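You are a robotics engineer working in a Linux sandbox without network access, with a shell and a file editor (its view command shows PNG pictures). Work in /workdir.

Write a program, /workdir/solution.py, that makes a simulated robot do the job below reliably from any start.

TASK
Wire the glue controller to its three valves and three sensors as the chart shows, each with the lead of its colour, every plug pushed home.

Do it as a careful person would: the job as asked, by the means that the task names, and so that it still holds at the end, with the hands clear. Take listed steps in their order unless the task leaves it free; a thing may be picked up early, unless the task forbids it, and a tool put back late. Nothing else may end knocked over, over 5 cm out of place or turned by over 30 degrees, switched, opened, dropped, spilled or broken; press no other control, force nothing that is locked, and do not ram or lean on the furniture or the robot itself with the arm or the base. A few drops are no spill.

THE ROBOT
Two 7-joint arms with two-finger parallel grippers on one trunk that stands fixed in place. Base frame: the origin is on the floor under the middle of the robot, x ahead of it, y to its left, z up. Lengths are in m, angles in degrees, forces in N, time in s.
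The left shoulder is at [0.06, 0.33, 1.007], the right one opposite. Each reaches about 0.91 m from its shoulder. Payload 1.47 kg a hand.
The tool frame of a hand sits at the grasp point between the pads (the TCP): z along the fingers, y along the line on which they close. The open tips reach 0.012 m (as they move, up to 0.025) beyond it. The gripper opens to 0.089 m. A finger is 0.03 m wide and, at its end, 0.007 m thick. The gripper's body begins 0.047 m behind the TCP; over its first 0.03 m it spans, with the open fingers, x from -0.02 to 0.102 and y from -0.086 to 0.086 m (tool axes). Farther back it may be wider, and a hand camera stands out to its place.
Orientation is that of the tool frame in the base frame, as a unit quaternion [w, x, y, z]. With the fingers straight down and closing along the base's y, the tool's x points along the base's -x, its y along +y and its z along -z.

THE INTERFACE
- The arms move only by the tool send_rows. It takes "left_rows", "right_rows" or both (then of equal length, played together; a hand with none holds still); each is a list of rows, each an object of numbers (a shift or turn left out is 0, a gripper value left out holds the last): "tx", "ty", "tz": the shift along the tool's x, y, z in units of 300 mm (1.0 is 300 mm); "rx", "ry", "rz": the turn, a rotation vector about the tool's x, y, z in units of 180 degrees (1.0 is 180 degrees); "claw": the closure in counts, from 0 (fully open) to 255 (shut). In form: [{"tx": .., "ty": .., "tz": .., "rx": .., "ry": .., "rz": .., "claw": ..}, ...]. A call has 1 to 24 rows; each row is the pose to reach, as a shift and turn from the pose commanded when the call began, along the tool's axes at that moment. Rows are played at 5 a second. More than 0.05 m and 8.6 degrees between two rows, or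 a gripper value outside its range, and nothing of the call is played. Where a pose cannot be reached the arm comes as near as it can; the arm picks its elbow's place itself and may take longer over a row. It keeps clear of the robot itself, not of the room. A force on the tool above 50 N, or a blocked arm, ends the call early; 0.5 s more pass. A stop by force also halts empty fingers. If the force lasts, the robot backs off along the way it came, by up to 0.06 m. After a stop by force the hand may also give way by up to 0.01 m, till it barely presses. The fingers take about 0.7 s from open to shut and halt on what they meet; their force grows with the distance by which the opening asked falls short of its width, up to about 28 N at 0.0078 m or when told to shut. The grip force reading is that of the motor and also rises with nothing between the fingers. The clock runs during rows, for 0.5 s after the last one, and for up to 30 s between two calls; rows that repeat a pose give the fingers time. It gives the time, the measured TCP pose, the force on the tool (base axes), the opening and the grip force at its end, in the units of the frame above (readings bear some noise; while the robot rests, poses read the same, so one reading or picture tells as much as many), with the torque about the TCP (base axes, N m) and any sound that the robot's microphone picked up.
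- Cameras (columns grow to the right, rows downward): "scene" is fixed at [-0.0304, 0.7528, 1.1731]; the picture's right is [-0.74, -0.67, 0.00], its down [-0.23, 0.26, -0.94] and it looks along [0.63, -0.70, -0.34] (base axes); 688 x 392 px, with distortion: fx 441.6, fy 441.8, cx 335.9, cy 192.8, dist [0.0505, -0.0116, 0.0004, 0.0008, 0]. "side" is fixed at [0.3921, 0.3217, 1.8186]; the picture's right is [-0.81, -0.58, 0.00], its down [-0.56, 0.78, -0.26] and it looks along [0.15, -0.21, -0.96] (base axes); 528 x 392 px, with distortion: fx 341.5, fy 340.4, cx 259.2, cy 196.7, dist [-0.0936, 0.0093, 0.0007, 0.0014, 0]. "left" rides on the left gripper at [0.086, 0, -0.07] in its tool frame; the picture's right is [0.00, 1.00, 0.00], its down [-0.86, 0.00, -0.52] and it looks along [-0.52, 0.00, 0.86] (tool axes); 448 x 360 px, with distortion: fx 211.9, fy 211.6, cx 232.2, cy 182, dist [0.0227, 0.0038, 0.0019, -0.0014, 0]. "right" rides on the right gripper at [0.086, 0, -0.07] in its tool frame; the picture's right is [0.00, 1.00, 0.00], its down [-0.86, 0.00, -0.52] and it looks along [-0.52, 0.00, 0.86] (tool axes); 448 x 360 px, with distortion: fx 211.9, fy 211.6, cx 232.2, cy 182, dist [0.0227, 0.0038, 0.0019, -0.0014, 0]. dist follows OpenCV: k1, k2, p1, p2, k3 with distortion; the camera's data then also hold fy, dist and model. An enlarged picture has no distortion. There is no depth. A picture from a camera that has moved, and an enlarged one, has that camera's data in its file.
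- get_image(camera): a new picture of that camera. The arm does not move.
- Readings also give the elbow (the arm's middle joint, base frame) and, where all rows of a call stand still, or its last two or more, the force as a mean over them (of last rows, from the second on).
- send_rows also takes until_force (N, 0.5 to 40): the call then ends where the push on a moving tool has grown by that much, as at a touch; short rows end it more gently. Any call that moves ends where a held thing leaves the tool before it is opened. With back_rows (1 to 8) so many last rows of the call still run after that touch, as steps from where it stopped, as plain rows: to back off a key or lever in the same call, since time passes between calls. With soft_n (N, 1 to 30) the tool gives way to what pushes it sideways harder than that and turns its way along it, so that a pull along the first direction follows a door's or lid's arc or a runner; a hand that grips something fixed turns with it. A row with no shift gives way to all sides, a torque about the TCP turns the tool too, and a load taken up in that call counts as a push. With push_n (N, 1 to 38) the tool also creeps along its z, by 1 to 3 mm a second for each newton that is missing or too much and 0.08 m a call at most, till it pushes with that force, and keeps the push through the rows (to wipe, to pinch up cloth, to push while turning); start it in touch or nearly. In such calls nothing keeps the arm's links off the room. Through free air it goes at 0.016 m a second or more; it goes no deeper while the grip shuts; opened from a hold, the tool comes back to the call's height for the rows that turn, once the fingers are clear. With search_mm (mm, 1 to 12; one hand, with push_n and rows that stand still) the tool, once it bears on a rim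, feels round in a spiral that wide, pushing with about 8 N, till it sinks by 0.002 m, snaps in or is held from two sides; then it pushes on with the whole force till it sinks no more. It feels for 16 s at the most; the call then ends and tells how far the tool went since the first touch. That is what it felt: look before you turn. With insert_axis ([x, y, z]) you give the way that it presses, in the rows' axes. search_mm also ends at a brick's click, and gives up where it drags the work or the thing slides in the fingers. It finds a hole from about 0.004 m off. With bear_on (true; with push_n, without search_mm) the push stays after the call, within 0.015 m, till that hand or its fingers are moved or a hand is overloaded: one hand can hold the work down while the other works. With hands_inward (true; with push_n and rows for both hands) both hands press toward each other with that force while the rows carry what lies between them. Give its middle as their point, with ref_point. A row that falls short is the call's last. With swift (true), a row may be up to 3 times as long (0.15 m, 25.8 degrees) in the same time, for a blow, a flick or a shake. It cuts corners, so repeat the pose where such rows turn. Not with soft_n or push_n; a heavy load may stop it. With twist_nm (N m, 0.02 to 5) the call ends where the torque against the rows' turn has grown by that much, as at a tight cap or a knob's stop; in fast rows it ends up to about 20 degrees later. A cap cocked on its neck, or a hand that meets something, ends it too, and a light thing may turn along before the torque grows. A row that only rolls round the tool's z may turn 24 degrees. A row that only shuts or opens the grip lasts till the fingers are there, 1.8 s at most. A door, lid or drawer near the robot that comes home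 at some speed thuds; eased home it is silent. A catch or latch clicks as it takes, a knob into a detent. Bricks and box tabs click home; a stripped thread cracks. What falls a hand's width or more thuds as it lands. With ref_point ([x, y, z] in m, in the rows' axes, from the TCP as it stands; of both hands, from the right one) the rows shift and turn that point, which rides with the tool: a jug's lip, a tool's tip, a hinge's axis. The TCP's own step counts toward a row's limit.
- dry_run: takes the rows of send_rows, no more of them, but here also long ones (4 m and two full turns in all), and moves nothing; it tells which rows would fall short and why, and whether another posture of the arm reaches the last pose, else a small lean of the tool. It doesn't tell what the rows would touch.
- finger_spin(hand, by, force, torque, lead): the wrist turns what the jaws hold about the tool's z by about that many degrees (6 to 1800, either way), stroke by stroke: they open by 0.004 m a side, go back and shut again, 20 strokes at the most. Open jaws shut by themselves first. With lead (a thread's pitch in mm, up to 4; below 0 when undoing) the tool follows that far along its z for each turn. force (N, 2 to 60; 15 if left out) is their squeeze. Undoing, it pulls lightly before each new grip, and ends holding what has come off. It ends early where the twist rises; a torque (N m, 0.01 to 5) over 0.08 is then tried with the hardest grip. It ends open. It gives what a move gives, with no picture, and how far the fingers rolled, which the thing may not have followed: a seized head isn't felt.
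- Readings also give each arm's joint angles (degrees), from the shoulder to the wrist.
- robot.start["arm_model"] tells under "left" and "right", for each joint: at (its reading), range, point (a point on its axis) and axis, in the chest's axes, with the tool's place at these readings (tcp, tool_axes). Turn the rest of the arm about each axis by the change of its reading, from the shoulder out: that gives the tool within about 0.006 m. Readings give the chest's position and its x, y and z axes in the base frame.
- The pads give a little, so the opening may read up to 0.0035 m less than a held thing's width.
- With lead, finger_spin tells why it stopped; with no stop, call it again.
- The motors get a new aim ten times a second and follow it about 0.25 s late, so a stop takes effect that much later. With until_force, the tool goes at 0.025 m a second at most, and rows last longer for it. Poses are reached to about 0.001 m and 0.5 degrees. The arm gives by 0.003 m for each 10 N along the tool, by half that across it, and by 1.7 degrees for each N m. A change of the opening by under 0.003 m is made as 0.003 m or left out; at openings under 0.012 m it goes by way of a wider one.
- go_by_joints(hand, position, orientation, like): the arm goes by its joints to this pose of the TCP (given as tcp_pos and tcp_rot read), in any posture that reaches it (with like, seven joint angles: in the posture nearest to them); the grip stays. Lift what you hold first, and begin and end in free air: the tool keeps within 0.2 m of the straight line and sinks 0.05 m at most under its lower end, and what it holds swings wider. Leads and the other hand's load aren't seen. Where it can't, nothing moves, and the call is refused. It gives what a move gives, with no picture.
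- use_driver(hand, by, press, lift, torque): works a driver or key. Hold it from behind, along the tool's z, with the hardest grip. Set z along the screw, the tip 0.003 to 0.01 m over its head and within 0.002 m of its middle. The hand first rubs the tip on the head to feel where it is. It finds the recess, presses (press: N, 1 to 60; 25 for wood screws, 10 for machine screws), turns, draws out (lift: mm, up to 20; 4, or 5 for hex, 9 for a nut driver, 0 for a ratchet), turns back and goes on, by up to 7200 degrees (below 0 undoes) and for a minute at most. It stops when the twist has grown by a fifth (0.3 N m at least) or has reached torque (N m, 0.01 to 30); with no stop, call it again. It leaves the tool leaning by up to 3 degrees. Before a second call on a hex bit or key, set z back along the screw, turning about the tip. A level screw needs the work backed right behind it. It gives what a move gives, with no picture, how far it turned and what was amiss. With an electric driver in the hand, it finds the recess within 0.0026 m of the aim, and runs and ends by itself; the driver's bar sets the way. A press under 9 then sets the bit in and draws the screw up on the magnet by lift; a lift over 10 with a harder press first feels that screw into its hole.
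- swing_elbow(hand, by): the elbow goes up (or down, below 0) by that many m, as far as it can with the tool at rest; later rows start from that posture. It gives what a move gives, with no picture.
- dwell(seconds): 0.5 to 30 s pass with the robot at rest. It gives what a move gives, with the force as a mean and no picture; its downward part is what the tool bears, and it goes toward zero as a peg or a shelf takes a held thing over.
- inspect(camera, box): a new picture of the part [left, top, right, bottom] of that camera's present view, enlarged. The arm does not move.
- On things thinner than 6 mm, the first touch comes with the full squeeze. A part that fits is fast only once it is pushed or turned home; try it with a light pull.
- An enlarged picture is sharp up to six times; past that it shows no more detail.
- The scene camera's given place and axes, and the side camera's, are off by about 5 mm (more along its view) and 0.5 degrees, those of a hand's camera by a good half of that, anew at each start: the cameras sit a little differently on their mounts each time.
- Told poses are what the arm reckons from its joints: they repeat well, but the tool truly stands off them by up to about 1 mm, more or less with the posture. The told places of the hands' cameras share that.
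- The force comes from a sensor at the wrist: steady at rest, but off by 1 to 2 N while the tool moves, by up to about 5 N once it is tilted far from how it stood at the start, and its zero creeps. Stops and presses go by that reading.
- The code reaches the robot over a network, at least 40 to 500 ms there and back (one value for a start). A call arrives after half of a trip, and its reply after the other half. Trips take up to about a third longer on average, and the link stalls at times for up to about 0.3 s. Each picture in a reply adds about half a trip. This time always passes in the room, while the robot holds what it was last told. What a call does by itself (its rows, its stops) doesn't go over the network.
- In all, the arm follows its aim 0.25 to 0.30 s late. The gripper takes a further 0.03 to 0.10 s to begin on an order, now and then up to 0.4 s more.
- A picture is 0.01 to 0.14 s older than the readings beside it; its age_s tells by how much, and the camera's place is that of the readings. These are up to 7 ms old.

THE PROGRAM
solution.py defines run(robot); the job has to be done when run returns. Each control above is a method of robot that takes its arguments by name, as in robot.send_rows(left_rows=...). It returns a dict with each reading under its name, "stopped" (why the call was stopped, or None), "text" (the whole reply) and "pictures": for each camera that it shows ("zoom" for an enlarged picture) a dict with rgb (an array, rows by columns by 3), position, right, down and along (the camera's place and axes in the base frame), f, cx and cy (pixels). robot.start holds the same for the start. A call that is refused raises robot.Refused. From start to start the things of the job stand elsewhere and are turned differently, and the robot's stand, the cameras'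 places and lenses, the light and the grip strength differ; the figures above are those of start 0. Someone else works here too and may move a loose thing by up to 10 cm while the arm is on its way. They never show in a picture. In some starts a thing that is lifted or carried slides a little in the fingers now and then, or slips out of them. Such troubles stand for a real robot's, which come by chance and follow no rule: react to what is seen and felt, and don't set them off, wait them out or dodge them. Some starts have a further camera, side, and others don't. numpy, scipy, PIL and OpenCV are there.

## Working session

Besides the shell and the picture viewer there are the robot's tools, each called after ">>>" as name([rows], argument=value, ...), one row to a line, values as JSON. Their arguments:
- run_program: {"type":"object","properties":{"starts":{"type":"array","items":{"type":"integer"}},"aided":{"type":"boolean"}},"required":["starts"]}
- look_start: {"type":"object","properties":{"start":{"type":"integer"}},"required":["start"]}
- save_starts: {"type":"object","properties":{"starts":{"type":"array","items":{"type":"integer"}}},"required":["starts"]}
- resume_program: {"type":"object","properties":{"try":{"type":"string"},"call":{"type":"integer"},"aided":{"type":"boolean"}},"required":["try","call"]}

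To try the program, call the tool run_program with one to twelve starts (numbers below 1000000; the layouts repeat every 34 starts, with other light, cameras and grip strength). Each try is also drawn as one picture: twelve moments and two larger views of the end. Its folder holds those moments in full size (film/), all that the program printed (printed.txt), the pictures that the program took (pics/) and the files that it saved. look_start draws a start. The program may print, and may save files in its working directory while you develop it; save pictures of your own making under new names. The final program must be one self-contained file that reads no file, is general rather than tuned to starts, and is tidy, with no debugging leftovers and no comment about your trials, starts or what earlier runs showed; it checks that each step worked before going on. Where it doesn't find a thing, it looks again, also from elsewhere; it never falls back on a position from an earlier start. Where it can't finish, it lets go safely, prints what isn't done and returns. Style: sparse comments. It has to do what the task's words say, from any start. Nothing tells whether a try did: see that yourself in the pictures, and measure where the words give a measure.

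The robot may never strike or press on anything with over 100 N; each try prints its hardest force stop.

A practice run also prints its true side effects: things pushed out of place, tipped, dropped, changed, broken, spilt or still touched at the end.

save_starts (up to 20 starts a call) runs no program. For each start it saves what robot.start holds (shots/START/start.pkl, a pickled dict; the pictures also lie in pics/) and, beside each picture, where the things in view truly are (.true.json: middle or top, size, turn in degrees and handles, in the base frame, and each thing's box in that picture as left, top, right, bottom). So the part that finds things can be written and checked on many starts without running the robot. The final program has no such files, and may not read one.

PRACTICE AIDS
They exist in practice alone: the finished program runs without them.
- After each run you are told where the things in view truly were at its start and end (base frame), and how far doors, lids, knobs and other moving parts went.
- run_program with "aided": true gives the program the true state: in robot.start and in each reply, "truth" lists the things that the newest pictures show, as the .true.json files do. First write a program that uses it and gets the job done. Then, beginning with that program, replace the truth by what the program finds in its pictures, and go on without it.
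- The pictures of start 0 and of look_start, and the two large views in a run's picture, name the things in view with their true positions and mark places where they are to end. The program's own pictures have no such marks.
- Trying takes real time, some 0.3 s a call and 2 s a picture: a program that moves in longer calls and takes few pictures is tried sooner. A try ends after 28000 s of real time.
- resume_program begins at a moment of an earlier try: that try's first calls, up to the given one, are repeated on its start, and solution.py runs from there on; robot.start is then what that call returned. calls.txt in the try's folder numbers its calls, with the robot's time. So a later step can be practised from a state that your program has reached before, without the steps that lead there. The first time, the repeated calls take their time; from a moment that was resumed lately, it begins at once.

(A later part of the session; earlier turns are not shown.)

```bash
cd /workdir; ls; wc -l src/*; cat dev/build.sh; cat src/a_head.py
```

```text
__pycache__
dev
old
pics
runs
shots
solution.py
src
start0
tools_truth.py
  121 src/a_head.py
  109 src/b_rig.py
  195 src/c_plugs.py
  128 src/d_arms.py
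  285 src/e_plan.py
  359 src/f_job.py
 1197 total
#!/bin/bash
cd /workdir
if [ "$1" = final ]; then cat src/[a-z]_*.py | grep -v '#DBG' > solution.py
else cat src/[a-z]_*.py dev/dbg.py $1 > solution.py; fi
python3 -m py_compile solution.py
"""Wires the glue controller to its valves and sensors.

Poses are [x, y, z, heading, pitch, roll]: heading is the way a held plug points, pitch leans the hand
back over the cable, roll turns it about the plug.
"""
from dataclasses import dataclass, replace
from itertools import islice, permutations, product

import cv2
import numpy as np
from scipy.optimize import least_squares
from scipy.spatial.transform import Rotation

CHART = {'red': ('port 1', 'valve A'), 'yellow': ('port 2', 'valve B'), 'blue': ('port 3', 'valve C'),
         'green': ('port 4', 'encoder'), 'white': ('port 5', 'photo eye'), 'black': ('port 6', 'pressure')}
# Rough place of each socket along the rig (left is positive); the true ones are measured.
PATTERN = {'valve A': .370, 'valve B': .290, 'valve C': .210, 'port 1': .105, 'port 2': .063, 'port 3': .021,
           'port 4': -.021, 'port 5': -.063, 'port 6': -.105, 'photo eye': -.210, 'encoder': -.290, 'pressure': -.370}
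SIDE = {'left': 1, 'right': -1}
OTHER = {'left': 'right', 'right': 'left'}
UP = np.array([0., 0., 1.])
SOCKET_HEIGHT = .052
TABLE_OUT, TABLE_ALONG = .28, .6
PITCH = 30.
CABLE = .41


def wrap(angle):
    return (angle + 180) % 360 - 180


def direction(heading, tilt=0.):
    a, b = np.radians(heading), np.radians(tilt)
    return np.stack(np.broadcast_arrays(np.cos(a) * np.cos(b), np.sin(a) * np.cos(b), np.sin(b)), -1)


def bearing(vector):
    return np.degrees(np.arctan2(vector[..., 1], vector[..., 0]))


def span(vector):
    return np.linalg.norm(vector[..., :2], axis=-1)


def excess(x, limit):
    return np.maximum(x - limit, 0)


def posed(position, *angles):
    return np.stack(np.broadcast_arrays(*np.moveaxis(position, -1, 0), *angles), -1).astype(float)


def shifted(pose, shift):
    return np.concatenate([pose[..., :3] + shift, pose[..., 3:]], -1)


def between(goals, step, turn):
    """Poses that lead from the first goal through the others, no further apart than a step and a turn."""
    poses = []
    for start, d in zip(goals, np.diff(goals, axis=0)):
        n = int(np.ceil(max(1, np.linalg.norm(d[:3]) / step, np.hypot(d[3], np.abs(d[4:]).sum()) / turn)))
        poses += [start + d * k / n for k in range(1, n + 1)]
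    return poses


def frame(heading, pitch, roll):
    """The tool's axes, as columns."""
    heading, pitch, roll = np.broadcast_arrays(heading, np.radians(pitch), roll)
    ahead, right, up = direction(heading), -direction(heading + 90, roll), direction(heading + 90, roll + 90)
    cos, sin = np.cos(pitch)[..., None], np.sin(pitch)[..., None]
    return np.stack([cos * ahead + sin * up, right, sin * ahead - cos * up], -1)


def unit(v):
    return v / np.linalg.norm(v, axis=-1, keepdims=True)


def crossing(lines):
    """The point nearest to some lines, each given by two of its points."""
    across = [np.eye(3) - np.outer(unit(b - a), unit(b - a)) for a, b in lines]
    return np.linalg.lstsq(sum(across), sum(m @ a for m, (a, _) in zip(across, lines)), rcond=None)[0]


class View:
    """A picture with its camera; mount is the camera's true shift and turn from its told place."""

    def __init__(self, picture, hand):
        self.hand = hand
        self.rgb = np.asarray(picture['rgb'], np.float32)
        self.gray = self.rgb.mean(2)
        u, _, vt = np.linalg.svd(np.array([picture['right'], picture['down'], picture['along']], float))
        self.told = np.array(picture['position'], float), u @ vt
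        self.focal = np.array([picture['f'], picture.get('fy', picture['f'])])
        self.centre = np.array([picture['cx'], picture['cy']])
        self.dist = np.array(picture.get('dist', np.zeros(5)), float)
        self.remount(np.zeros(6))

    def remount(self, mount):
        position, axes = self.told
        self.position = position + axes.T @ mount[:3]
        self.axes = Rotation.from_rotvec(mount[3:]).as_matrix() @ axes
        return self

    def project(self, points):
        q = (points - self.position) @ self.axes.T
        n = q[..., :2] / np.maximum(q[..., 2:], 1e-4)
        if self.dist.any():
            k1, k2, p1, p2, k3 = self.dist
            x, y = n[..., 0], n[..., 1]
            r2 = np.minimum(x * x + y * y, 4)
            gain = 1 + r2 * (k1 + r2 * (k2 + r2 * k3))
            n = np.stack([x * gain + 2 * p1 * x * y + p2 * (r2 + 2 * x * x),
                          y * gain + p1 * (r2 + 2 * y * y) + 2 * p2 * x * y], -1)
        return n * self.focal + self.centre

    def sample(self, image, points):
        """Values of an image at a 2-D array of points; NaN outside the picture."""
        uv = self.project(points).astype(np.float32)
        return cv2.remap(image, uv[..., 0], uv[..., 1], cv2.INTER_LINEAR, borderValue=(np.nan,) * 4)
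```

```bash
cd /workdir; cat src/b_rig.py src/c_plugs.py
```

```text
class Rig:
    """The row of sockets. Its axes: out from the faces toward the robot, along to the left, up from the table."""

    def __init__(self, origin, yaw):
        self.origin, self.yaw = np.array(origin, float), yaw
        self.along = dict(PATTERN)
        self.table = origin[2] - SOCKET_HEIGHT

    def at(self, out, along, up=0.):
        out, along, up = (np.asarray(a, float)[..., None] for a in (out, along, up))
        foot = np.r_[self.origin[:2], self.table]
        return foot - out * direction(self.yaw) + along * direction(self.yaw + 90) + up * UP

    def local(self, points):
        d = points - np.r_[self.origin[:2], self.table]
        return np.stack([-d @ direction(self.yaw), d @ direction(self.yaw + 90), d[..., 2]], -1)

    def socket(self, name):
        return self.origin + self.along[name] * direction(self.yaw + 90)

    def solid(self, filled):
        """Points on the rig, the chart and the plugs that are in."""
        blocks = [(-.12, 0, -.137, .137, .11), (-.12, 0, -.41, .41, .01), (-.14, -.13, -.2, .2, .4)]
        for name, along in self.along.items():
            if 'port' not in name:
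                blocks += [(-.04, 0, along - .023, along + .023, .082), (-.06, -.008, along - .028, along + .028, .125),
                           (-.025, -.015, along - .005, along + .005, .155)]
        points = [self.at(out, self.along[name], SOCKET_HEIGHT + up)
                  for name in filled for out in (.01, .02, .03, .04) for up in (-.007, .007)]
        for back, front, right, left, top in blocks:
            along = np.linspace(right, left, int((left - right) / .012) + 2)[:, None]
            points += list(self.at(front, along, np.linspace(0, top, int(top / .012) + 2)).reshape(-1, 3))
            points += list(self.at(np.linspace(back, front, 5), along, top).reshape(-1, 3))
        return np.array(points)

    def pose(self, out, along, up, heading=0., pitch=PITCH, roll=0.):
        return np.r_[self.at(out, along, up), self.yaw + heading, pitch, roll]


def find_rig(views):
    """Finds the row of light rings with dark middles."""
    step, best = .002, (0.,)
    y, x = np.mgrid[-.7:.7:step, .45:.95:step]
    for z in (.775, .79, .805):
        grid, score = np.dstack([x, y, np.full_like(x, z)]), 0
        for view in views:
            ring = np.min([view.sample(view.gray, grid + [0, .0072 * np.cos(a), .0072 * np.sin(a)])
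                           for a in np.arange(6) * np.pi / 3], 0)
            hole = view.sample(view.gray, grid)
            score = np.maximum(score, np.nan_to_num((ring - hole) / (ring + hole + 20)).clip(0, .4))
        score = cv2.GaussianBlur(cv2.dilate(score, np.ones((5, 5), np.uint8)), (0, 0), 2)
        for yaw in np.arange(-15, 15.1, .5):
            shifts = np.round(-np.outer(list(PATTERN.values()), direction(yaw + 90)[1::-1]) / step).astype(int)
            total = sum(np.roll(score, shift, (0, 1)) for shift in shifts)
            k = np.unravel_index(np.argmax(total), total.shape)
            best = max(best, (float(total[k]), x[k], y[k], z, yaw))
    return Rig(best[1:4], best[4]) if best[0] > 1.2 else None


def locate_socket(view, guess, yaw, reach, least=.85):
    """The point of the face plane on which an empty socket shows, or None."""
    step, half = .00025, 32
    k = np.arange(-half - int(reach / step), half + int(reach / step) + 1) * step
    points = guess + k[None, :, None] * direction(yaw + 90) + k[:, None, None] * UP
    patch = view.sample(view.gray, points)
    if np.isnan(patch).any():
        return None
    r = np.hypot(*np.mgrid[-half:half + 1, -half:half + 1]) * step
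    disc = (r <= half * step).astype(np.float32)
    model = np.clip((r - .0045) / .002, -.5, .5).astype(np.float32)
    model = (model - model[disc > 0].mean()) * disc
    match, mean, square = (cv2.matchTemplate(a, b, cv2.TM_CCORR) for a, b in
                           ((patch, model / np.linalg.norm(model)), (patch, disc), (patch * patch, disc)))
    match /= np.sqrt(np.maximum(square - mean * mean / disc.sum(), 0) + 25 * disc.sum())
    j, i = np.unravel_index(np.argmax(match), match.shape)
    if match[j, i] < least or min(i, j) == 0 or max(i, j) == len(match) - 1:
        return None
    return points[j + half, i + half]


def calibrate(rig, views, table=None):
    """Adjusts the rig and both camera mounts to the sockets seen; gives the mounts and the sockets seen."""
    names, nominal = list(PATTERN), np.array(list(PATTERN.values()))
    spread = np.r_[np.tile([.003] * 3 + [.005] * 3, 2), [.0007 if 'port' in n else .004 for n in names]]

    def apply(x):
        rig.origin, rig.yaw, rig.along = x[:3], np.degrees(x[3]), dict(zip(names, nominal + x[16:]))
        mounts = {'left': x[4:10], 'right': x[10:16]}
        for view in views:
            view.remount(mounts[view.hand])
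        return mounts

    def misfit(x):
        apply(x)
        errors = [(view.project(rig.socket(name)) - uv) * weight for view, name, uv, weight in seen]
        height = [] if table is None else [(x[2] - table - SOCKET_HEIGHT) / .0001]
        return np.concatenate(errors + [x[4:] / spread, height])

    x = np.r_[rig.origin, np.radians(rig.yaw), np.zeros(24)]
    for reach in (.014, .006):
        apply(x)
        found = [(v, n, locate_socket(v, rig.socket(n), rig.yaw, reach)) for v in views for n in names]
        seen = [(v, n, v.project(p), 1 / (v.focal * .0005 / np.linalg.norm(p - v.position) + .2))
                for v, n, p in found if p is not None]
        x = least_squares(misfit, x, loss='soft_l1', x_scale=.003).x
    rig.table = x[2] - SOCKET_HEIGHT
    return apply(x), {name for _, name, _, _ in seen}


def ramp(x, low, high):
    return np.clip((x - low) / (high - low), 0, 1).astype(np.float32)


def table_tint(views, rig):
    out, along = np.mgrid[.03:.27:.005, -.45:.45:.005]
    pixels = np.concatenate([view.sample(view.rgb, rig.at(out, along)).reshape(-1, 3) for view in views])
    return np.median(pixels[pixels.min(1) > 40], 0)


def classify(view, tint, table):
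    """Gives the view soft masks of the six lead colours, and of bare metal."""
    log = np.log((view.rgb + 8) / (tint + 8))
    red_green = cv2.GaussianBlur(log[..., 0] - log[..., 1], (0, 0), .7)
    yellow_blue = cv2.GaussianBlur(log[..., :2].mean(2) - log[..., 2], (0, 0), .7)
    light = log.mean(2)
    strength, hue = np.hypot(red_green, yellow_blue), np.degrees(np.arctan2(yellow_blue, red_green))
    masks = {colour: ramp(strength, low, low + .33) * ramp(np.abs(wrap(hue - middle)), 33, 21)
             for colour, middle, low in (('red', 25, .25), ('yellow', 87, .25), ('green', 180, .18), ('blue', 240, .5))}
    plain = 1 - np.max(list(masks.values()), 0)
    bare = np.where((plain > .7) & (light > -.75), light, 0)
    size = int(.025 * view.focal[0] / (view.position[2] - table)) * 2 + 1
    light -= cv2.medianBlur(np.uint8(np.clip(bare * 100 + 128, 0, 255)), min(size, 151)) / 100 - 1.28
    masks['white'] = ramp(light, .14, .34) * plain
    masks['black'] = ramp(-light - np.clip(yellow_blue, -.3, .1), .5, .95) * ramp(plain, 0, .5)
    view.masks, view.metal, view.plain = masks, ramp(light, -.25, .3) * plain, float(tint.mean())
    return view


def probes(gap):
    """Points in and around a plug's outline, in mm: along, across, toward the camera, body side or not,
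    then the weights of the colour, black and metal masks."""
    rows = []

    def edge(s, t, up, normal, channel, weight, square=0):
        for side in (1, -1) if t else (1,):
            for sign in (1, -1):
                shift = -sign * gap * np.array(normal)
                rows.append([s + shift[0], side * (t + shift[1]), up, square, *np.eye(3)[channel] * weight * sign])

    for s in (-13, -8, -3, 2):
        edge(s, 7.5, 0, (0, 1), 0, .030, 1)
    for s in (-25, -22):
        edge(s, 8.4 + .2 * s, 0, (0, 1), 0, .030)
    edge(-16.4, 6.4, 0, (-.7, .7), 0, .030, 1)
    for s in (21, 23, 25):
        edge(s, 3.9, 0, (0, 1), 1, .035)
    for t in (0, 1.5):
        edge(27, t, 0, (1, 0), 1, .030)
    rows += [[s, t, 7.5, 0, .02, 0, 0] for s in (-11, -4, 3) for t in (-3, 3)]
    rows += [[s, t, 7, 0, 0, -.03, .025] for s in (11.5, 13.5) for t in (-2, 0, 2)]
    return np.array(rows)


def probe(view, image, poses, points):
    """The weighted sum of an image at the probe points of plugs at poses [x, y, z, heading, tilt]."""
    axis = direction(poses[:, 3], poses[:, 4])
    across = unit(np.cross(axis, view.position - poses[:, :3]))
    toward = np.cross(across, axis)
    lean = np.abs(across[:, 2:])
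    t = points[:, 1] + np.sign(points[:, 1]) * points[:, 3] * 5 * (lean + np.sqrt(1 - lean ** 2) - 1)
    where = poses[:, None, :3] + 1e-3 * (points[:, :1] * axis[:, None] + t[..., None] * across[:, None]
                                         + points[:, 2:3] * toward[:, None])
    return (np.nan_to_num(view.sample(image, where)).reshape(*t.shape, -1) * points[:, 4:]).sum((1, 2))


def plug_score(view, colour, gap):
    """A function that rates plug poses by the view: about 1 for a true one."""
    image, points = np.dstack([view.masks[colour], view.masks['black'], view.metal]), probes(gap)
    return lambda poses: probe(view, image, poses, points)


def nose_score(view, pose, gap):
    """The same for the dark nose alone, by its contrast; pose tells from which side it is seen."""
    ahead = (view.position - pose[:3]) @ direction(*pose[3:]) * 1e3
    edges = [(s, side * 3.9, 0, 0, side) for s in np.arange(19, 25.6, .5) for side in (1, -1)]
    for t in np.arange(-2, 2.1, .5):
        edges.append((27, t, np.sqrt(2.9 ** 2 - t * t) * np.sign(27 - ahead), 1, 0))
        edges.append((17, t, np.sqrt((3.9 if ahead > 17 else 7.2) ** 2 - t * t), -.5, 0))
    points = np.array([[s + sign * gap * np.sign(ds), t + sign * gap * dt, up, 0, sign * abs(ds + dt) / len(edges)]
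                       for s, t, up, ds, dt in edges for sign in (1, -1)])
    image = np.minimum(view.gray, 1.2 * view.plain) / view.plain
    return lambda poses: probe(view, image, poses, points)


def climb(score, start, spread, rounds=10, count=120):
    """Cross-entropy search for the highest score near start."""
    random, mean, root = np.random.default_rng(0), np.array(start, float), np.diag(spread)
    for _ in range(rounds):
        tries = mean + random.standard_normal((count, len(root))) @ root
        tries[0] = mean
        best = tries[np.argsort(-score(tries))[:count // 6]]
        _, size, axes = np.linalg.svd(np.r_[(best - mean) * np.sqrt(.8 / len(best)), root * .3], full_matrices=False)
        mean, root = best.mean(0), size[:, None] * axes
    return float(score(mean[None])[0]), mean


def find_plugs(view, colour, rig, lift=0.):
    """Plugs of a colour lying in front of the rig, as (score, pose)."""
    out, along = np.mgrid[.004:TABLE_OUT + .02:.0015, -TABLE_ALONG:TABLE_ALONG:.0015]
    grid = rig.at(out, along, .0075 + lift)
    mask = np.nan_to_num(view.sample(view.masks[colour], grid))
    solid = cv2.GaussianBlur(ramp(mask, 0, .6), (0, 0), 3) - .8 * cv2.blur(mask, (31, 31))
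    heading, shift, side = (a.ravel() for a in np.mgrid[0:360:12., -.003:.0131:.004, -.003:.0031:.003])
    offsets = shift[:, None] * direction(heading) + side[:, None] * direction(heading + 90)
    score, found = plug_score(view, colour, 2.), []
    for _ in range(50):
        j, i = np.unravel_index(np.argmax(solid), solid.shape)
        if solid[j, i] < .42:
            break
        cv2.circle(solid, (int(i), int(j)), 6, 0, -1)
        poses = np.c_[grid[j, i] + offsets, heading, 0 * heading]
        scores = score(poses)
        if scores.max() > .45:
            found.append(climb(score, poses[scores.argmax()], [.002, .002, 0, 6, 0], 5, 60))
    return [f for f in found if f[0] > .6]


def distinct(found):
    kept = []
    for score, pose in sorted(found, key=lambda f: -f[0]):
        gaps = [(pose[:3] - p[:3]) @ direction(p[3] + np.array([0, 90])).T / [.03, .012] for _, p in kept]
        if all(np.linalg.norm(gap) > 1 for gap in gaps):
            kept.append((score, pose))
    return kept


class Clutter:
    """The table seen from above. Its layers, each without the lead of one colour (or None): all things (thin),
    plugs (thick) and the distance in mm to the nearest thing (space)."""
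    STEP = .001

    def __init__(self, views, rig, box=((0, TABLE_OUT), (-TABLE_ALONG, TABLE_ALONG))):
        self.rig, self.low = rig, np.array(box)[:, 0]
        out, along = np.mgrid[box[0][0]:box[0][1]:self.STEP, box[1][0]:box[1][1]:self.STEP]
        grid = rig.at(out, along, .004)
        labels, steepest = np.zeros(out.shape, np.uint8), np.zeros(out.shape)
        for view in views:
            masks = np.array([np.full_like(view.gray, .5)] + [view.masks[colour] for colour in CHART])
            uv = view.project(grid).astype(np.float32)
            seen = cv2.remap(np.uint8(masks.argmax(0) + 1), uv[..., 0], uv[..., 1], cv2.INTER_NEAREST)
            steep = unit(view.position - grid)[..., 2] * (seen > 0)
            labels = np.where(steep > steepest, seen, labels)
            steepest = np.maximum(steep, steepest)
        labels[(out > TABLE_OUT - .008) | (np.abs(along) > TABLE_ALONG - .015)] = 1
        self.masks = {colour: self.opened(labels == k + 2, 3) for k, colour in enumerate(CHART)}
        bodies = {colour: self.opened(mask, 9) for colour, mask in self.masks.items()}
        self.thin, self.thick, self.space = {}, {}, {}
        for without in (None, *CHART):
            self.thin[without], self.thick[without] = (np.max([masks[c] for c in CHART if c != without], 0)
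                                                       for masks in (self.masks, bodies))
            self.space[without] = cv2.distanceTransform(np.uint8(labels > 0) * (1 - self.thin[without]), cv2.DIST_L2, 3)

    @staticmethod
    def opened(mask, size):
        return cv2.morphologyEx(np.uint8(mask), cv2.MORPH_OPEN, cv2.getStructuringElement(cv2.MORPH_ELLIPSE, (size, size)))

    def cells(self, points):
        return np.round((self.rig.local(points)[..., :2] - self.low) / self.STEP).astype(int)

    def read(self, layer, points):
        k = self.cells(points)
        inside = ((k >= 0) & (k < layer.shape)).all(-1)
        return np.where(inside, layer[k[..., 0] * inside, k[..., 1] * inside], 0)

    def area(self, layer, plug, along, across):
        """Square mm of the layer in a strip on each side of a plug; the limits are in mm from its middle."""
        s, t = np.mgrid[along[0]:along[1], across[0]:across[1]] * 1e-3
        points = plug[:3] + s[..., None] * direction(plug[3])
        return float(sum(self.read(layer, points + t[..., None] * direction(plug[3] + turn)).sum() for turn in (90, -90)))

    def cables(self, colour, spacing):
        """Points on the straight, bare stretches of a cable, as poses with either of its two headings."""
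        mask = self.masks[colour]
        depth = cv2.distanceTransform(mask, cv2.DIST_L2, 3)
        u, v = np.gradient(cv2.GaussianBlur(np.float32(mask), (0, 0), 2))
        a, b, total = (cv2.GaussianBlur(g, (0, 0), 5) for g in (u * u - v * v, 2 * u * v, u * u + v * v))
        ridge = (depth > 1.2) & (depth >= cv2.dilate(depth, np.ones((3, 3)))) & (cv2.dilate(depth, np.ones((11, 11))) < 4.5)
        cells = np.argwhere(ridge & (np.hypot(a, b) > .75 * total))
        cells = cells[np.unique(cells // spacing, axis=0, return_index=True)[1]]
        heading = self.rig.yaw + 90 - np.degrees(np.arctan2(b, a)[tuple(cells.T)]) / 2
        return posed(self.rig.at(*(self.low + cells * self.STEP).T, .0075), heading, 0)

    def run_length(self, colour, plugs):
        """For each place on a cable, how far it is along the cable to the nearest of its plugs."""
        bridged = cv2.dilate(self.masks[colour], np.ones((9, 9)))
        length, reached = np.full(bridged.shape, np.inf), np.zeros_like(bridged)
        for plug in plugs:
            cv2.circle(reached, self.cells(plug[:3])[::-1].tolist(), 3, 1, -1)
        for k in range(1, 56):
            reached = cv2.dilate(reached, cv2.getStructuringElement(cv2.MORPH_ELLIPSE, (9, 9))) & bridged
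            length[(reached > 0) & np.isinf(length)] = k * .0042
        return length
```

```bash
cd /workdir; cat src/d_arms.py src/e_plan.py
```

```text
def room(pose, opening, solid):
    """The distance from the hand at a pose to the nearest of some points."""
    half = opening / 2
    boxes = np.array([[-.015, .015, half + .007, -.005, .025], [-.015, .015, half + .015, -.02, .012],
                      [-.012, .012, half / 2 + .04, -.035, -.025], [-.012, .012, half / 2 + .056, -.065, -.04],
                      [-.03, .03, .05, -.15, -.047], [.06, .105, .018, -.1, -.066], [-.055, 0, .015, -.12, -.085],
                      [-.06, .06, .06, -.3, -.15]])
    x, y, z = ((solid - pose[:3]) @ frame(*pose[3:])).T[:, :, None]
    gaps = (np.maximum(boxes[:, 0] - x, x - boxes[:, 1]), np.abs(y) - boxes[:, 2], np.maximum(boxes[:, 3] - z, z - boxes[:, 4]))
    return float(np.sqrt(sum(np.maximum(gap, 0) ** 2 for gap in gaps).min()))


class Arms:
    """Straight moves between poses, and pictures from the hands."""

    def __init__(self, robot):
        self.robot, self.reply = robot, robot.start
        self.heard = ''
        self.mounts = {hand: np.zeros(6) for hand in SIDE}
        self.shoulders = {hand: np.array([.06, .33 * side, 0]) + robot.start['chest position'] for hand, side in SIDE.items()}
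        self.aim = {hand: self.measured(hand, -180 * side) for hand, side in SIDE.items()}
        self.cameras = {hand: (View(robot.start['pictures'][hand], hand), self.aim[hand]) for hand in SIDE}

    def measured(self, hand, near=None):
        w, x, y, z = self.reply[hand + '_tcp_rot']
        axes = Rotation.from_quat([x, y, z, w]).as_matrix() * [1, -1, -1]
        heading, roll, pitch = Rotation.from_matrix(axes).as_euler('ZXY', degrees=True)
        near = self.aim[hand][3] if near is None else near
        return np.r_[self.reply[hand + '_tcp_pos'], near + wrap(heading - near), -pitch, roll]

    def width(self, hand):
        return self.reply[hand + '_grip_width']

    def force(self, hand):
        return np.array(self.reply[hand + '_force'])

    def spare_reach(self, hand, pose):
        wrist = pose[..., :3] - .247 * frame(*pose[..., 3:].T)[..., 2] - self.shoulders[hand]
        return .635 - np.hypot(span(wrist) - .076, wrist[..., 2])

    def can_follow(self, goals):
        paths = {hand: self.path(hand, goal, .3, 60.) for hand, goal in goals.items()}
        count = max(map(len, paths.values()))
        rows = {hand + '_rows': self.rows(hand, path + path[-1:] * (count - len(path))) for hand, path in paths.items()}
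        try:
            text = self.robot.dry_run(**rows)['text']
        except self.robot.Refused as error:
            dbg('refused', error)  #DBG
            return False
        if 'short' in text: dbg('dry', text)  #DBG
        return 'short' not in text

    def arrived(self, hand, goal, slack=1):
        off = self.measured(hand) - goal
        return np.linalg.norm(off[:3]) < .005 * slack and np.abs(off[3:]).max() < 2.5 * slack

    def rows(self, hand, poses, opening=None):
        start = self.aim[hand]
        axes, rows = frame(*start[3:]), []
        for pose in poses:
            turn = Rotation.from_matrix(axes.T @ frame(*pose[3:])).as_rotvec(degrees=True)
            values = np.r_[axes.T @ (pose[:3] - start[:3]) / .3, turn / 180]
            rows.append(dict(zip(('tx', 'ty', 'tz', 'rx', 'ry', 'rz'), values.tolist())))
            if opening is not None:
                rows[-1]['claw'] = int(np.clip(round(255 * (1 - opening / .0888)), 0, 255))
        return rows

    def path(self, hand, goals, step, turn):
        return between(np.vstack([self.aim[hand], goals]), step, turn)

    def move(self, goals, opening=None, step=.04, turn=8., hold=0, pressing=False, **options):
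        """Takes each hand through its goal poses; gives why it was stopped, or None."""
        paths = {hand: self.path(hand, goal, step, turn) for hand, goal in goals.items()}
        count = max(map(len, paths.values())) + hold
        paths = {hand: path + path[-1:] * (count - len(path)) for hand, path in paths.items()}
        for k in range(0, count, 24):
            rows = {hand + '_rows': self.rows(hand, path[k:k + 24], opening) for hand, path in paths.items()}
            self.reply = self.robot.send_rows(**rows, **options)
            self.heard += str(self.reply.get('heard') or '')
            dbg_move(self, paths, k)  #DBG
            for hand, path in paths.items():
                self.aim[hand] = path[k:k + 24][-1]
                if self.reply['stopped'] or not pressing and not self.arrived(hand, self.aim[hand], 2):
                    self.aim[hand] = self.measured(hand)
            if self.reply['stopped']:
                return self.reply['stopped']
        return None

    def glide(self, hand, goal):
        """A move that starts and ends softly, so that a hanging lead does not swing."""
        start, count = self.aim[hand], len(self.path(hand, goal, .018, 3.8))
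        t = np.linspace(0, 2 * np.pi, max(count, 19) + 1)[1:, None]
        return self.move({hand: start + (goal - start) * (t - np.sin(t)) / (2 * np.pi)})

    def settle(self, hand, goal):
        self.move({hand: goal}, step=.015)
        self.aim[hand] = np.r_[self.measured(hand)[:3], self.aim[hand][3:]]

    def unwind(self, hand, posture):
        """Brings the arm back to a posture, with the tool where it is."""
        if np.abs(np.subtract(self.reply[hand + '_joint angles'], posture)).max() < 30:
            return
        x, y, z, w = Rotation.from_matrix(frame(*self.aim[hand][3:])).as_quat().tolist()
        try:
            self.reply = self.robot.go_by_joints(hand=hand, position=self.aim[hand][:3].tolist(), orientation=[w, x, y, z],
                                                 like=list(posture))
        except self.robot.Refused as error:
            dbg('unwind refused', error)  #DBG
            return
        dbg('   unwound', hand, self.reply[hand + '_joint angles'], self.measured(hand) - self.aim[hand], self.reply['stopped'])  #DBG
        if not self.arrived(hand, self.aim[hand]):
            self.aim[hand] = self.measured(hand)

    def look(self, hand, box=None):
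        reply = self.robot.get_image(camera=hand) if box is None else self.robot.inspect(camera=hand, box=box)
        return View(reply['pictures'][hand if box is None else 'zoom'], hand).remount(self.mounts[hand])

    def look_at(self, hand, points, least=75):
        """An enlarged picture of the part of the hand's view that holds some points."""
        pose, (camera, start) = self.measured(hand), self.cameras[hand]
        as_at_start = (np.asarray(points) - pose[:3]) @ frame(*pose[3:]) @ frame(*start[3:]).T + start[:3]
        uv = camera.remount(self.mounts[hand]).project(as_at_start)
        size = np.array(camera.gray.shape[::-1])
        half = size / size[0] * min(size[0], max(least, *(np.ptp(uv, axis=0) * size[0] / size))) / 2
        middle = np.clip((uv.min(0) + uv.max(0)) / 2, half, size - half)
        return self.look(hand, np.r_[middle - half, middle + half].round().astype(int).tolist())


@dataclass(frozen=True)
class Grip:
    """A way to take a plug: shifted along it and raised (mm), rolled, with the jaws so far open (mm).
    A rough grip is good for moving a lead, not for plugging it in; widths are those of a right hold."""
    cost: float = 0.
    shift: int = 0
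    lift: float = 0.
    roll: float = 0.
    opening: int = 29
    rough: bool = False
    widths: tuple = (.0135, .0168)

    def pose(self, plug, back=0.):
        tilt = np.clip(plug[..., 4], -20, 20) * (self.roll == 0)
        offset = frame(plug[..., 3], tilt, self.roll) @ [self.shift * 1e-3 - .013, 0, -.0232 - self.lift * 1e-3 - back]
        return posed(plug[..., :3] + offset, plug[..., 3], PITCH + tilt, self.roll)


PLUG_GRIPS = (
    [Grip(), Grip(.3, opening=22), Grip(.5, 3, opening=22), Grip(.5, -3, opening=22), Grip(1., lift=3.8, opening=24)]
    + [Grip(1.5, shift, lift, 0, 22, True, (.011, .0175)) for shift, lift in ((10, 0), (10, 3.8), (20, 0), (-10, 0))]
    + [Grip(2., 0, lift, side * roll, 22, True, (.011, .0185)) for roll, lift in ((15, 4.4), (26, 7.2)) for side in (1, -1)])
CABLE_GRIPS = [Grip(1.8, 13, -.5, 0, 16, True, (.002, .0065)), Grip(2.1, 13, -.5, 0, 12, True, (.002, .0065))]
STANDOFF = .055
HANG = .46


@dataclass
class Step:
    """Take a lead at spot (a plug, or its cable so far from one), let its other plug touch down at landing
    if that is loose too, and end at goal: before a socket, or on the table.
    A backward grip on a cable has the nearer plug behind the hand."""
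    cost: float
    hand: str
    colour: str
    spot: np.ndarray
    grip: Grip
    beyond: float = 0.
    allowance: float = 0.
    socket: str = None
    goal: np.ndarray = None
    landing: np.ndarray = None
    backward: bool = False


class Planner:
    """Chooses the next step from what lies on the table."""

    def __init__(self, arms, rig):
        self.arms, self.rig = arms, rig
        self.filled = set()
        self.plugs, self.clutter, self.solid = {}, None, None
        self.missed_grips, self.missed_sockets, self.used_places = [], [], []
        self.idle_steps, self.snags = dict.fromkeys(CHART, 0), dict.fromkeys(CHART, 0)

    def free_sockets(self, colour):
        return [socket for socket in CHART[colour] if socket not in self.filled]

    def anchor(self, colour):
        """Where the cable of a half plugged lead leaves its seated plug, or None."""
        seated = self.filled & set(CHART[colour])
        return self.rig.socket(seated.pop()) - .05 * direction(self.rig.yaw) if seated else None

    def socket_pose(self, socket, out, roll):
        """The hand's pose with the tip of a well held plug so far before a socket."""
        centre = self.rig.socket(socket) - (out + .027) * direction(self.rig.yaw)
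        return Grip(roll=roll).pose(posed(centre, self.rig.yaw, 0))

    def socket_roll(self, hand, socket):
        """The least roll with which a hand reaches a socket, or None."""
        for roll in (0, -10 * SIDE[hand], -20 * SIDE[hand]) if 'port' in socket else (0,):
            spare = self.arms.spare_reach(hand, self.socket_pose(socket, -.02, roll))
            if self.rig.along[socket] * SIDE[hand] > -.15 and spare > 0:
                return roll
        return None

    def socket_cost(self, hand, socket):
        roll = self.socket_roll(hand, socket)
        if roll is None:
            return np.inf
        return abs(roll) / 40 + .3 * (self.rig.along[socket] * SIDE[hand] < 0) + .8 * self.missed_sockets.count((hand, socket))

    def choose_grip(self, hand, colour, spot, grips, clutter, close=False):
        """The cheapest (cost, grip) with room for fingers and hand; close tells that clutter was seen from right above."""
        without = None if close or grips is CABLE_GRIPS else colour
        others, thin, thick = clutter.thin[colour], clutter.thin[without], clutter.thick[without]
        best = np.inf, None
        for grip in grips:
            pose = grip.pose(spot)
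            if grip.cost > best[0] or self.arms.spare_reach(hand, pose) < 0:
                continue
            if not self.is_clear(pose, .003, grip.opening * 1e-3):
                continue
            corner, beside = grip.shift - 13, (6 if grips is CABLE_GRIPS else 10, grip.opening // 2 + 9)
            cables = clutter.area(thin, spot, (corner - 4, corner + 7), beside)
            cost = grip.cost + min(cables / 6, 6) * (grip.lift < 3) + min(cables / 150, .5)
            cost += min(clutter.area(thin, spot, (corner - 10, corner + 22), beside) / 200, 1)
            cost += min(clutter.area(thick, spot, (corner - 9, corner + 20), beside) / 8, 8)
            cost += min(clutter.area(others, spot, (corner - 18, corner + 20), (0, 7)) / 6, 8)
            cost += sum(1 + 2 * (g == grip) for g, p in self.missed_grips if span(p - spot) < .015)
            if cost < best[0]:
                best = cost, grip
        return best

    def cable_spots(self, colour):
        """Places to take a cable, as (spot, length left to the nearer loose plug, whether that lies backward)."""
        clutter, anchor = self.clutter, self.anchor(colour)
        lengths, spots = clutter.run_length(colour, self.plugs[colour]), []
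        for spot in clutter.cables(colour, 15):
            ends = spot[:3] + np.outer([0, .007, -.007], direction(spot[3]))
            here, ahead, behind = clutter.read(lengths, ends)
            if np.isinf(here):
                here, ahead, behind = (.25, 0, 0) if anchor is None else CABLE + .04 - span(ends - anchor)
            heading = wrap(spot[3] + 180 * (ahead > behind))
            backward = anchor is not None and abs(heading) > 115
            spot[3] = wrap(heading + 180 * backward)
            if .03 < here < .26 and self.rig.local(spot[:3])[0] > .02:
                spots.append((spot, here, backward))
        return spots

    def shading(self, colour, plug):
        """How much the finished lead of a colour would be in the way of a loose plug."""
        a, b = (self.rig.along[socket] for socket in CHART[colour])
        apex = .01 + np.sqrt(CABLE ** 2 - (a - b) ** 2) / 2
        outline = np.float32([[-.1, a], [.07, a], [apex, (a + b) / 2], [.07, b], [-.1, b]])
        depth = cv2.pointPolygonTest(outline, self.rig.local(plug[:3] - .012 * direction(plug[3]))[:2].tolist(), True)
        return ramp(abs(depth), .05, .025) + .25 * (depth > 0)

    def order_costs(self):
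        """For each loose lead, the later trouble that comes of doing it next."""
        loose = [colour for colour in CHART if len(self.free_sockets(colour)) == 2]
        shades = {(a, b): [self.shading(a, plug) for plug in self.plugs[b]] or [0] for a in CHART for b in loose}
        costs = dict.fromkeys(loose, np.inf)
        for order in permutations(loose) if loose else ():
            worst = [np.max([np.multiply(shades[a, b], a not in order[k:]) for a in CHART], 0) for k, b in enumerate(order)]
            costs[order[0]] = min(costs[order[0]], sum(shade.min() + .3 * shade.max() for shade in worst))
        return {colour: 3 * (cost - min(costs.values())) for colour, cost in costs.items()}

    def places(self, colour, tail=None, heading=None):
        """Poses for a loose plug, headed as given or away from its cable's tail, and the cost of each."""
        out, along = (a.ravel() for a in np.mgrid[.07:.215:.01, -.48:.49:.01])
        points, cost = self.rig.at(out, along, .0075), 12 * excess(out, .13) + 20 * excess(out, .18) + 30 * excess(.1, out)
        if tail is not None:
            heading = heading or bearing(points - tail)
            cost += 8 * excess(.22, span(points - tail)) + 60 * excess(span(points - tail), .31)
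        plugs, space = posed(points, heading, 0), self.clutter.space[colour]
        free = np.min([self.clutter.read(space, points + s * direction(plugs[:, 3])) for s in (-.045, -.02, 0, .02)], 0)
        cost += excess(42, free) / 16 + excess(22, free) / 8 + excess(np.abs(plugs[:, 3]), 105) / 25
        return plugs, cost + sum(.7 * (span(points - p) < .04) for c, p in self.used_places if c == colour)

    def taking(self, plugs, sockets):
        """What it costs to bring plugs lying at these poses to one of the sockets."""
        costs = [self.socket_cost(hand, socket) + 100 * excess(.035, self.arms.spare_reach(hand, Grip().pose(plugs)))
                 for hand, socket in product(SIDE, sockets)]
        return np.minimum(np.min(costs, 0), 2.5)

    def hanging(self, hand, points, drop):
        """Poses from which something hangs down to these points."""
        away = points - self.arms.shoulders[hand]
        pitch = np.interp(span(away), [.5, .7, .8], [PITCH, 60, 85])
        ahead = np.asarray(np.interp(pitch, [PITCH, 85], [.057, -.003]))[..., None] * direction(bearing(away))
        return posed(points + ahead + drop * UP, bearing(away), pitch, 0)

    def aim_landing(self, step, tail, sockets, behind=None):
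        plugs, cost = self.places(step.colour, tail)
        spare = self.arms.spare_reach(step.hand, self.hanging(step.hand, plugs[:, :3], HANG - step.beyond + .05))
        cost += 100 * excess(.02, spare) + .5 * span(plugs[:, :3] - step.spot[:3])
        cost += 60 * excess(span(plugs[:, :3] - tail), max(.33 - 1.5 * step.beyond, .08))
        cost += self.taking(plugs, sockets) if behind is None else np.abs(wrap(plugs[:, 3] - behind - 180)) / 50
        step.landing = plugs[cost.argmin()]
        return cost.min()

    def laying(self, step, plugs):
        """The hand's poses that bring the held end's plug down on a place, and that lay the grip down behind it."""
        trail = min(step.beyond, .12) * direction(plugs[..., 3])
        end = Grip(shift=step.grip.shift).pose(posed(plugs[..., :3] - trail, wrap(plugs[..., 3] + 180 * step.backward), 0))
        return shifted(end, trail + (step.beyond + .06) * UP), end

    def headroom(self, step, points):
        """How high over these points the hand can take a half plugged lead."""
        anchor = self.anchor(step.colour)
        return anchor[2] + np.sqrt(excess((CABLE - step.beyond - .05) ** 2, span(points[..., :3] - anchor) ** 2))

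    def aim_goal(self, step):
        """Chooses where to lay down a plug that can't go to its socket yet."""
        anchor, sockets = self.anchor(step.colour), self.free_sockets(step.colour)
        headings = (-90, -60, 60, 90) if anchor is None else (None, -90, 90) if step.beyond > .1 else (None,)
        plugs, cost = map(np.concatenate, zip(*(self.places(step.colour, anchor, heading) for heading in headings)))
        over, end = self.laying(step, plugs)
        if anchor is not None:
            cost += 60 * excess(np.maximum(span(over[:, :3] - anchor), span(end[:, :3] - anchor)), CABLE - step.beyond - .07)
            cost += 15 * excess(over[:, 2], self.headroom(step, over))
        cost += 2 * self.taking(plugs, sockets) + 100 * excess(.03, self.arms.spare_reach(step.hand, end))
        cost += .5 * span(plugs[:, :3] - step.spot[:3]) + 30 * excess(.1, self.rig.local(end[:, :3])[:, 0])
        clear = (k for k in np.argsort(cost)[::1 if anchor is not None else 6] if self.is_clear(end[k], .008))

        def with_landing(k):
            step.goal = plugs[k]
            if anchor is not None:
                return cost[k]
            return cost[k] + .5 * self.aim_landing(step, step.goal[:3] - .03 * direction(step.goal[3]), sockets, step.goal[3])

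        return with_landing(min(islice(clear, 1 if anchor is not None else 10), key=with_landing))

    def steps(self):
        """All steps worth trying, the best first."""
        steps, order_costs = [], self.order_costs()
        for colour, hand in product(self.plugs, SIDE):
            sockets = self.free_sockets(colour)
            base = .7 * self.idle_steps[colour] + order_costs.get(colour, -5)
            spots = [(plug, 0., False) for plug in self.plugs[colour]]
            grips = [self.choose_grip(hand, colour, plug, PLUG_GRIPS, self.clutter) for plug in self.plugs[colour]]
            if min((cost for cost, _ in grips), default=np.inf) > 1.5:
                spots += self.cable_spots(colour)
                grips += [self.choose_grip(hand, colour, spot, CABLE_GRIPS, self.clutter) for spot, _, _ in spots[len(grips):]]
            holds = [Step(base + cost + 12 * beyond + excess(abs(wrap(spot[3])), 120) / 40, hand, colour, spot, grip, beyond,
                          cost + 2.5, backward=backward) for (spot, beyond, backward), (cost, grip) in zip(spots, grips) if grip]
            for hold in sorted(holds, key=lambda step: step.cost)[:3]:
                hold.cost += 8 * min(self.rig.local(plug[:3])[0] for plug in self.plugs[colour] + [hold.spot])
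                for socket in sockets:
                    if not hold.grip.rough and self.socket_roll(hand, socket) is not None:
                        step = replace(hold, socket=socket, cost=hold.cost + self.socket_cost(hand, socket))
                        if len(sockets) == 2:
                            tail = self.rig.socket(socket) - .14 * direction(self.rig.yaw)
                            step.cost += .6 * self.aim_landing(step, tail, set(sockets) - {socket})
                        steps.append(step)
                hold.cost += (2.5 if len(sockets) == 1 else 1.5) + .4 * self.aim_goal(hold)
                steps.append(hold)
        return sorted(steps, key=lambda step: step.cost)

    def is_clear(self, pose, margin, opening=.02):
        return room(pose, opening, self.solid) > margin

    def above(self, spot, sideways=0.):
        """A pose from which the hand's camera looks down on a spot, clear of the fingers."""
        pose = posed(spot[:3] - .07 * direction(spot[3]) + sideways * direction(spot[3] + 90), spot[3], PITCH, 0)
        pose[2] = self.rig.table + .105
        while not self.is_clear(pose, .015, .03):
            pose[2] += .01
        return pose

    def parking(self, hand):
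        return np.array([.3, .53 * SIDE[hand], self.rig.table + .33, 0, 20, 0])

    def route(self, step):
        """The poses from the grip to the goal, in three legs: while the lead may catch, while it hangs, and after."""
        rig, hand, anchor = self.rig, step.hand, self.anchor(step.colour)
        start, back = step.grip.pose(step.spot), -direction(rig.yaw)
        lifted = shifted(start, .07 * UP + excess(.1, rig.local(start[:3])[0]) * back)
        if step.socket:
            end = self.socket_pose(step.socket, STANDOFF, self.socket_roll(hand, step.socket))
            over, down = shifted(end, .02 * back + .03 * UP), [end]
        else:
            over, end = self.laying(step, step.goal)
            down = [shifted(end, .025 * UP)]
        if anchor is not None:
            over[2] = np.clip(self.headroom(step, over), end[2] + .03, over[2])
            middle = (lifted + over) / 2
            middle[2] = np.clip(self.headroom(step, middle) - .02, middle[2], middle[2] + .5 * span(lifted - over))
            return [lifted, middle, over] + down, None, []
        twins = [plug[:3] for plug in self.plugs[step.colour] if span(plug - step.spot) > step.beyond + .01]
        out, along, _ = rig.local(twins[0] if twins else step.spot[:3])
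        drop, way = HANG - step.beyond, direction(step.landing[3])
        rise, across = (self.hanging(hand, point, drop + .045) for point in
                        (rig.at(np.clip(out, .1, .23), along), step.landing[:3] + .027 * way))
        toppled = shifted(across, -.06 * way - .115 * UP)
        laid = shifted(over, excess(toppled[2] - span(toppled - over), over[2]) * UP)
        return [lifted, rise], across, [shifted(across, -.055 * UP), toppled, laid, over] + down

    def can_do(self, step):
        """Asks the robot whether it can do a step, trying both ways round to a plug that points at it."""
        heading = wrap(step.spot[3])
        for turn in [heading] + [heading - 360 * np.sign(heading)] * int(abs(heading) > 130):
            step.spot = posed(step.spot[:3], turn, 0)
            up, across, down = self.route(step)
            poses = [self.above(step.spot), step.grip.pose(step.spot)] + up + [across] * (across is not None) + down
            if not all(self.is_clear(pose, .003) for pose in between(poses[2:], .03, 15.)):
                continue
            if step.socket:
                poses.append(self.socket_pose(step.socket, -.015, poses[-1][5]))
            if self.arms.can_follow({step.hand: poses, OTHER[step.hand]: self.parking(OTHER[step.hand])}):
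                return True
        return False
```

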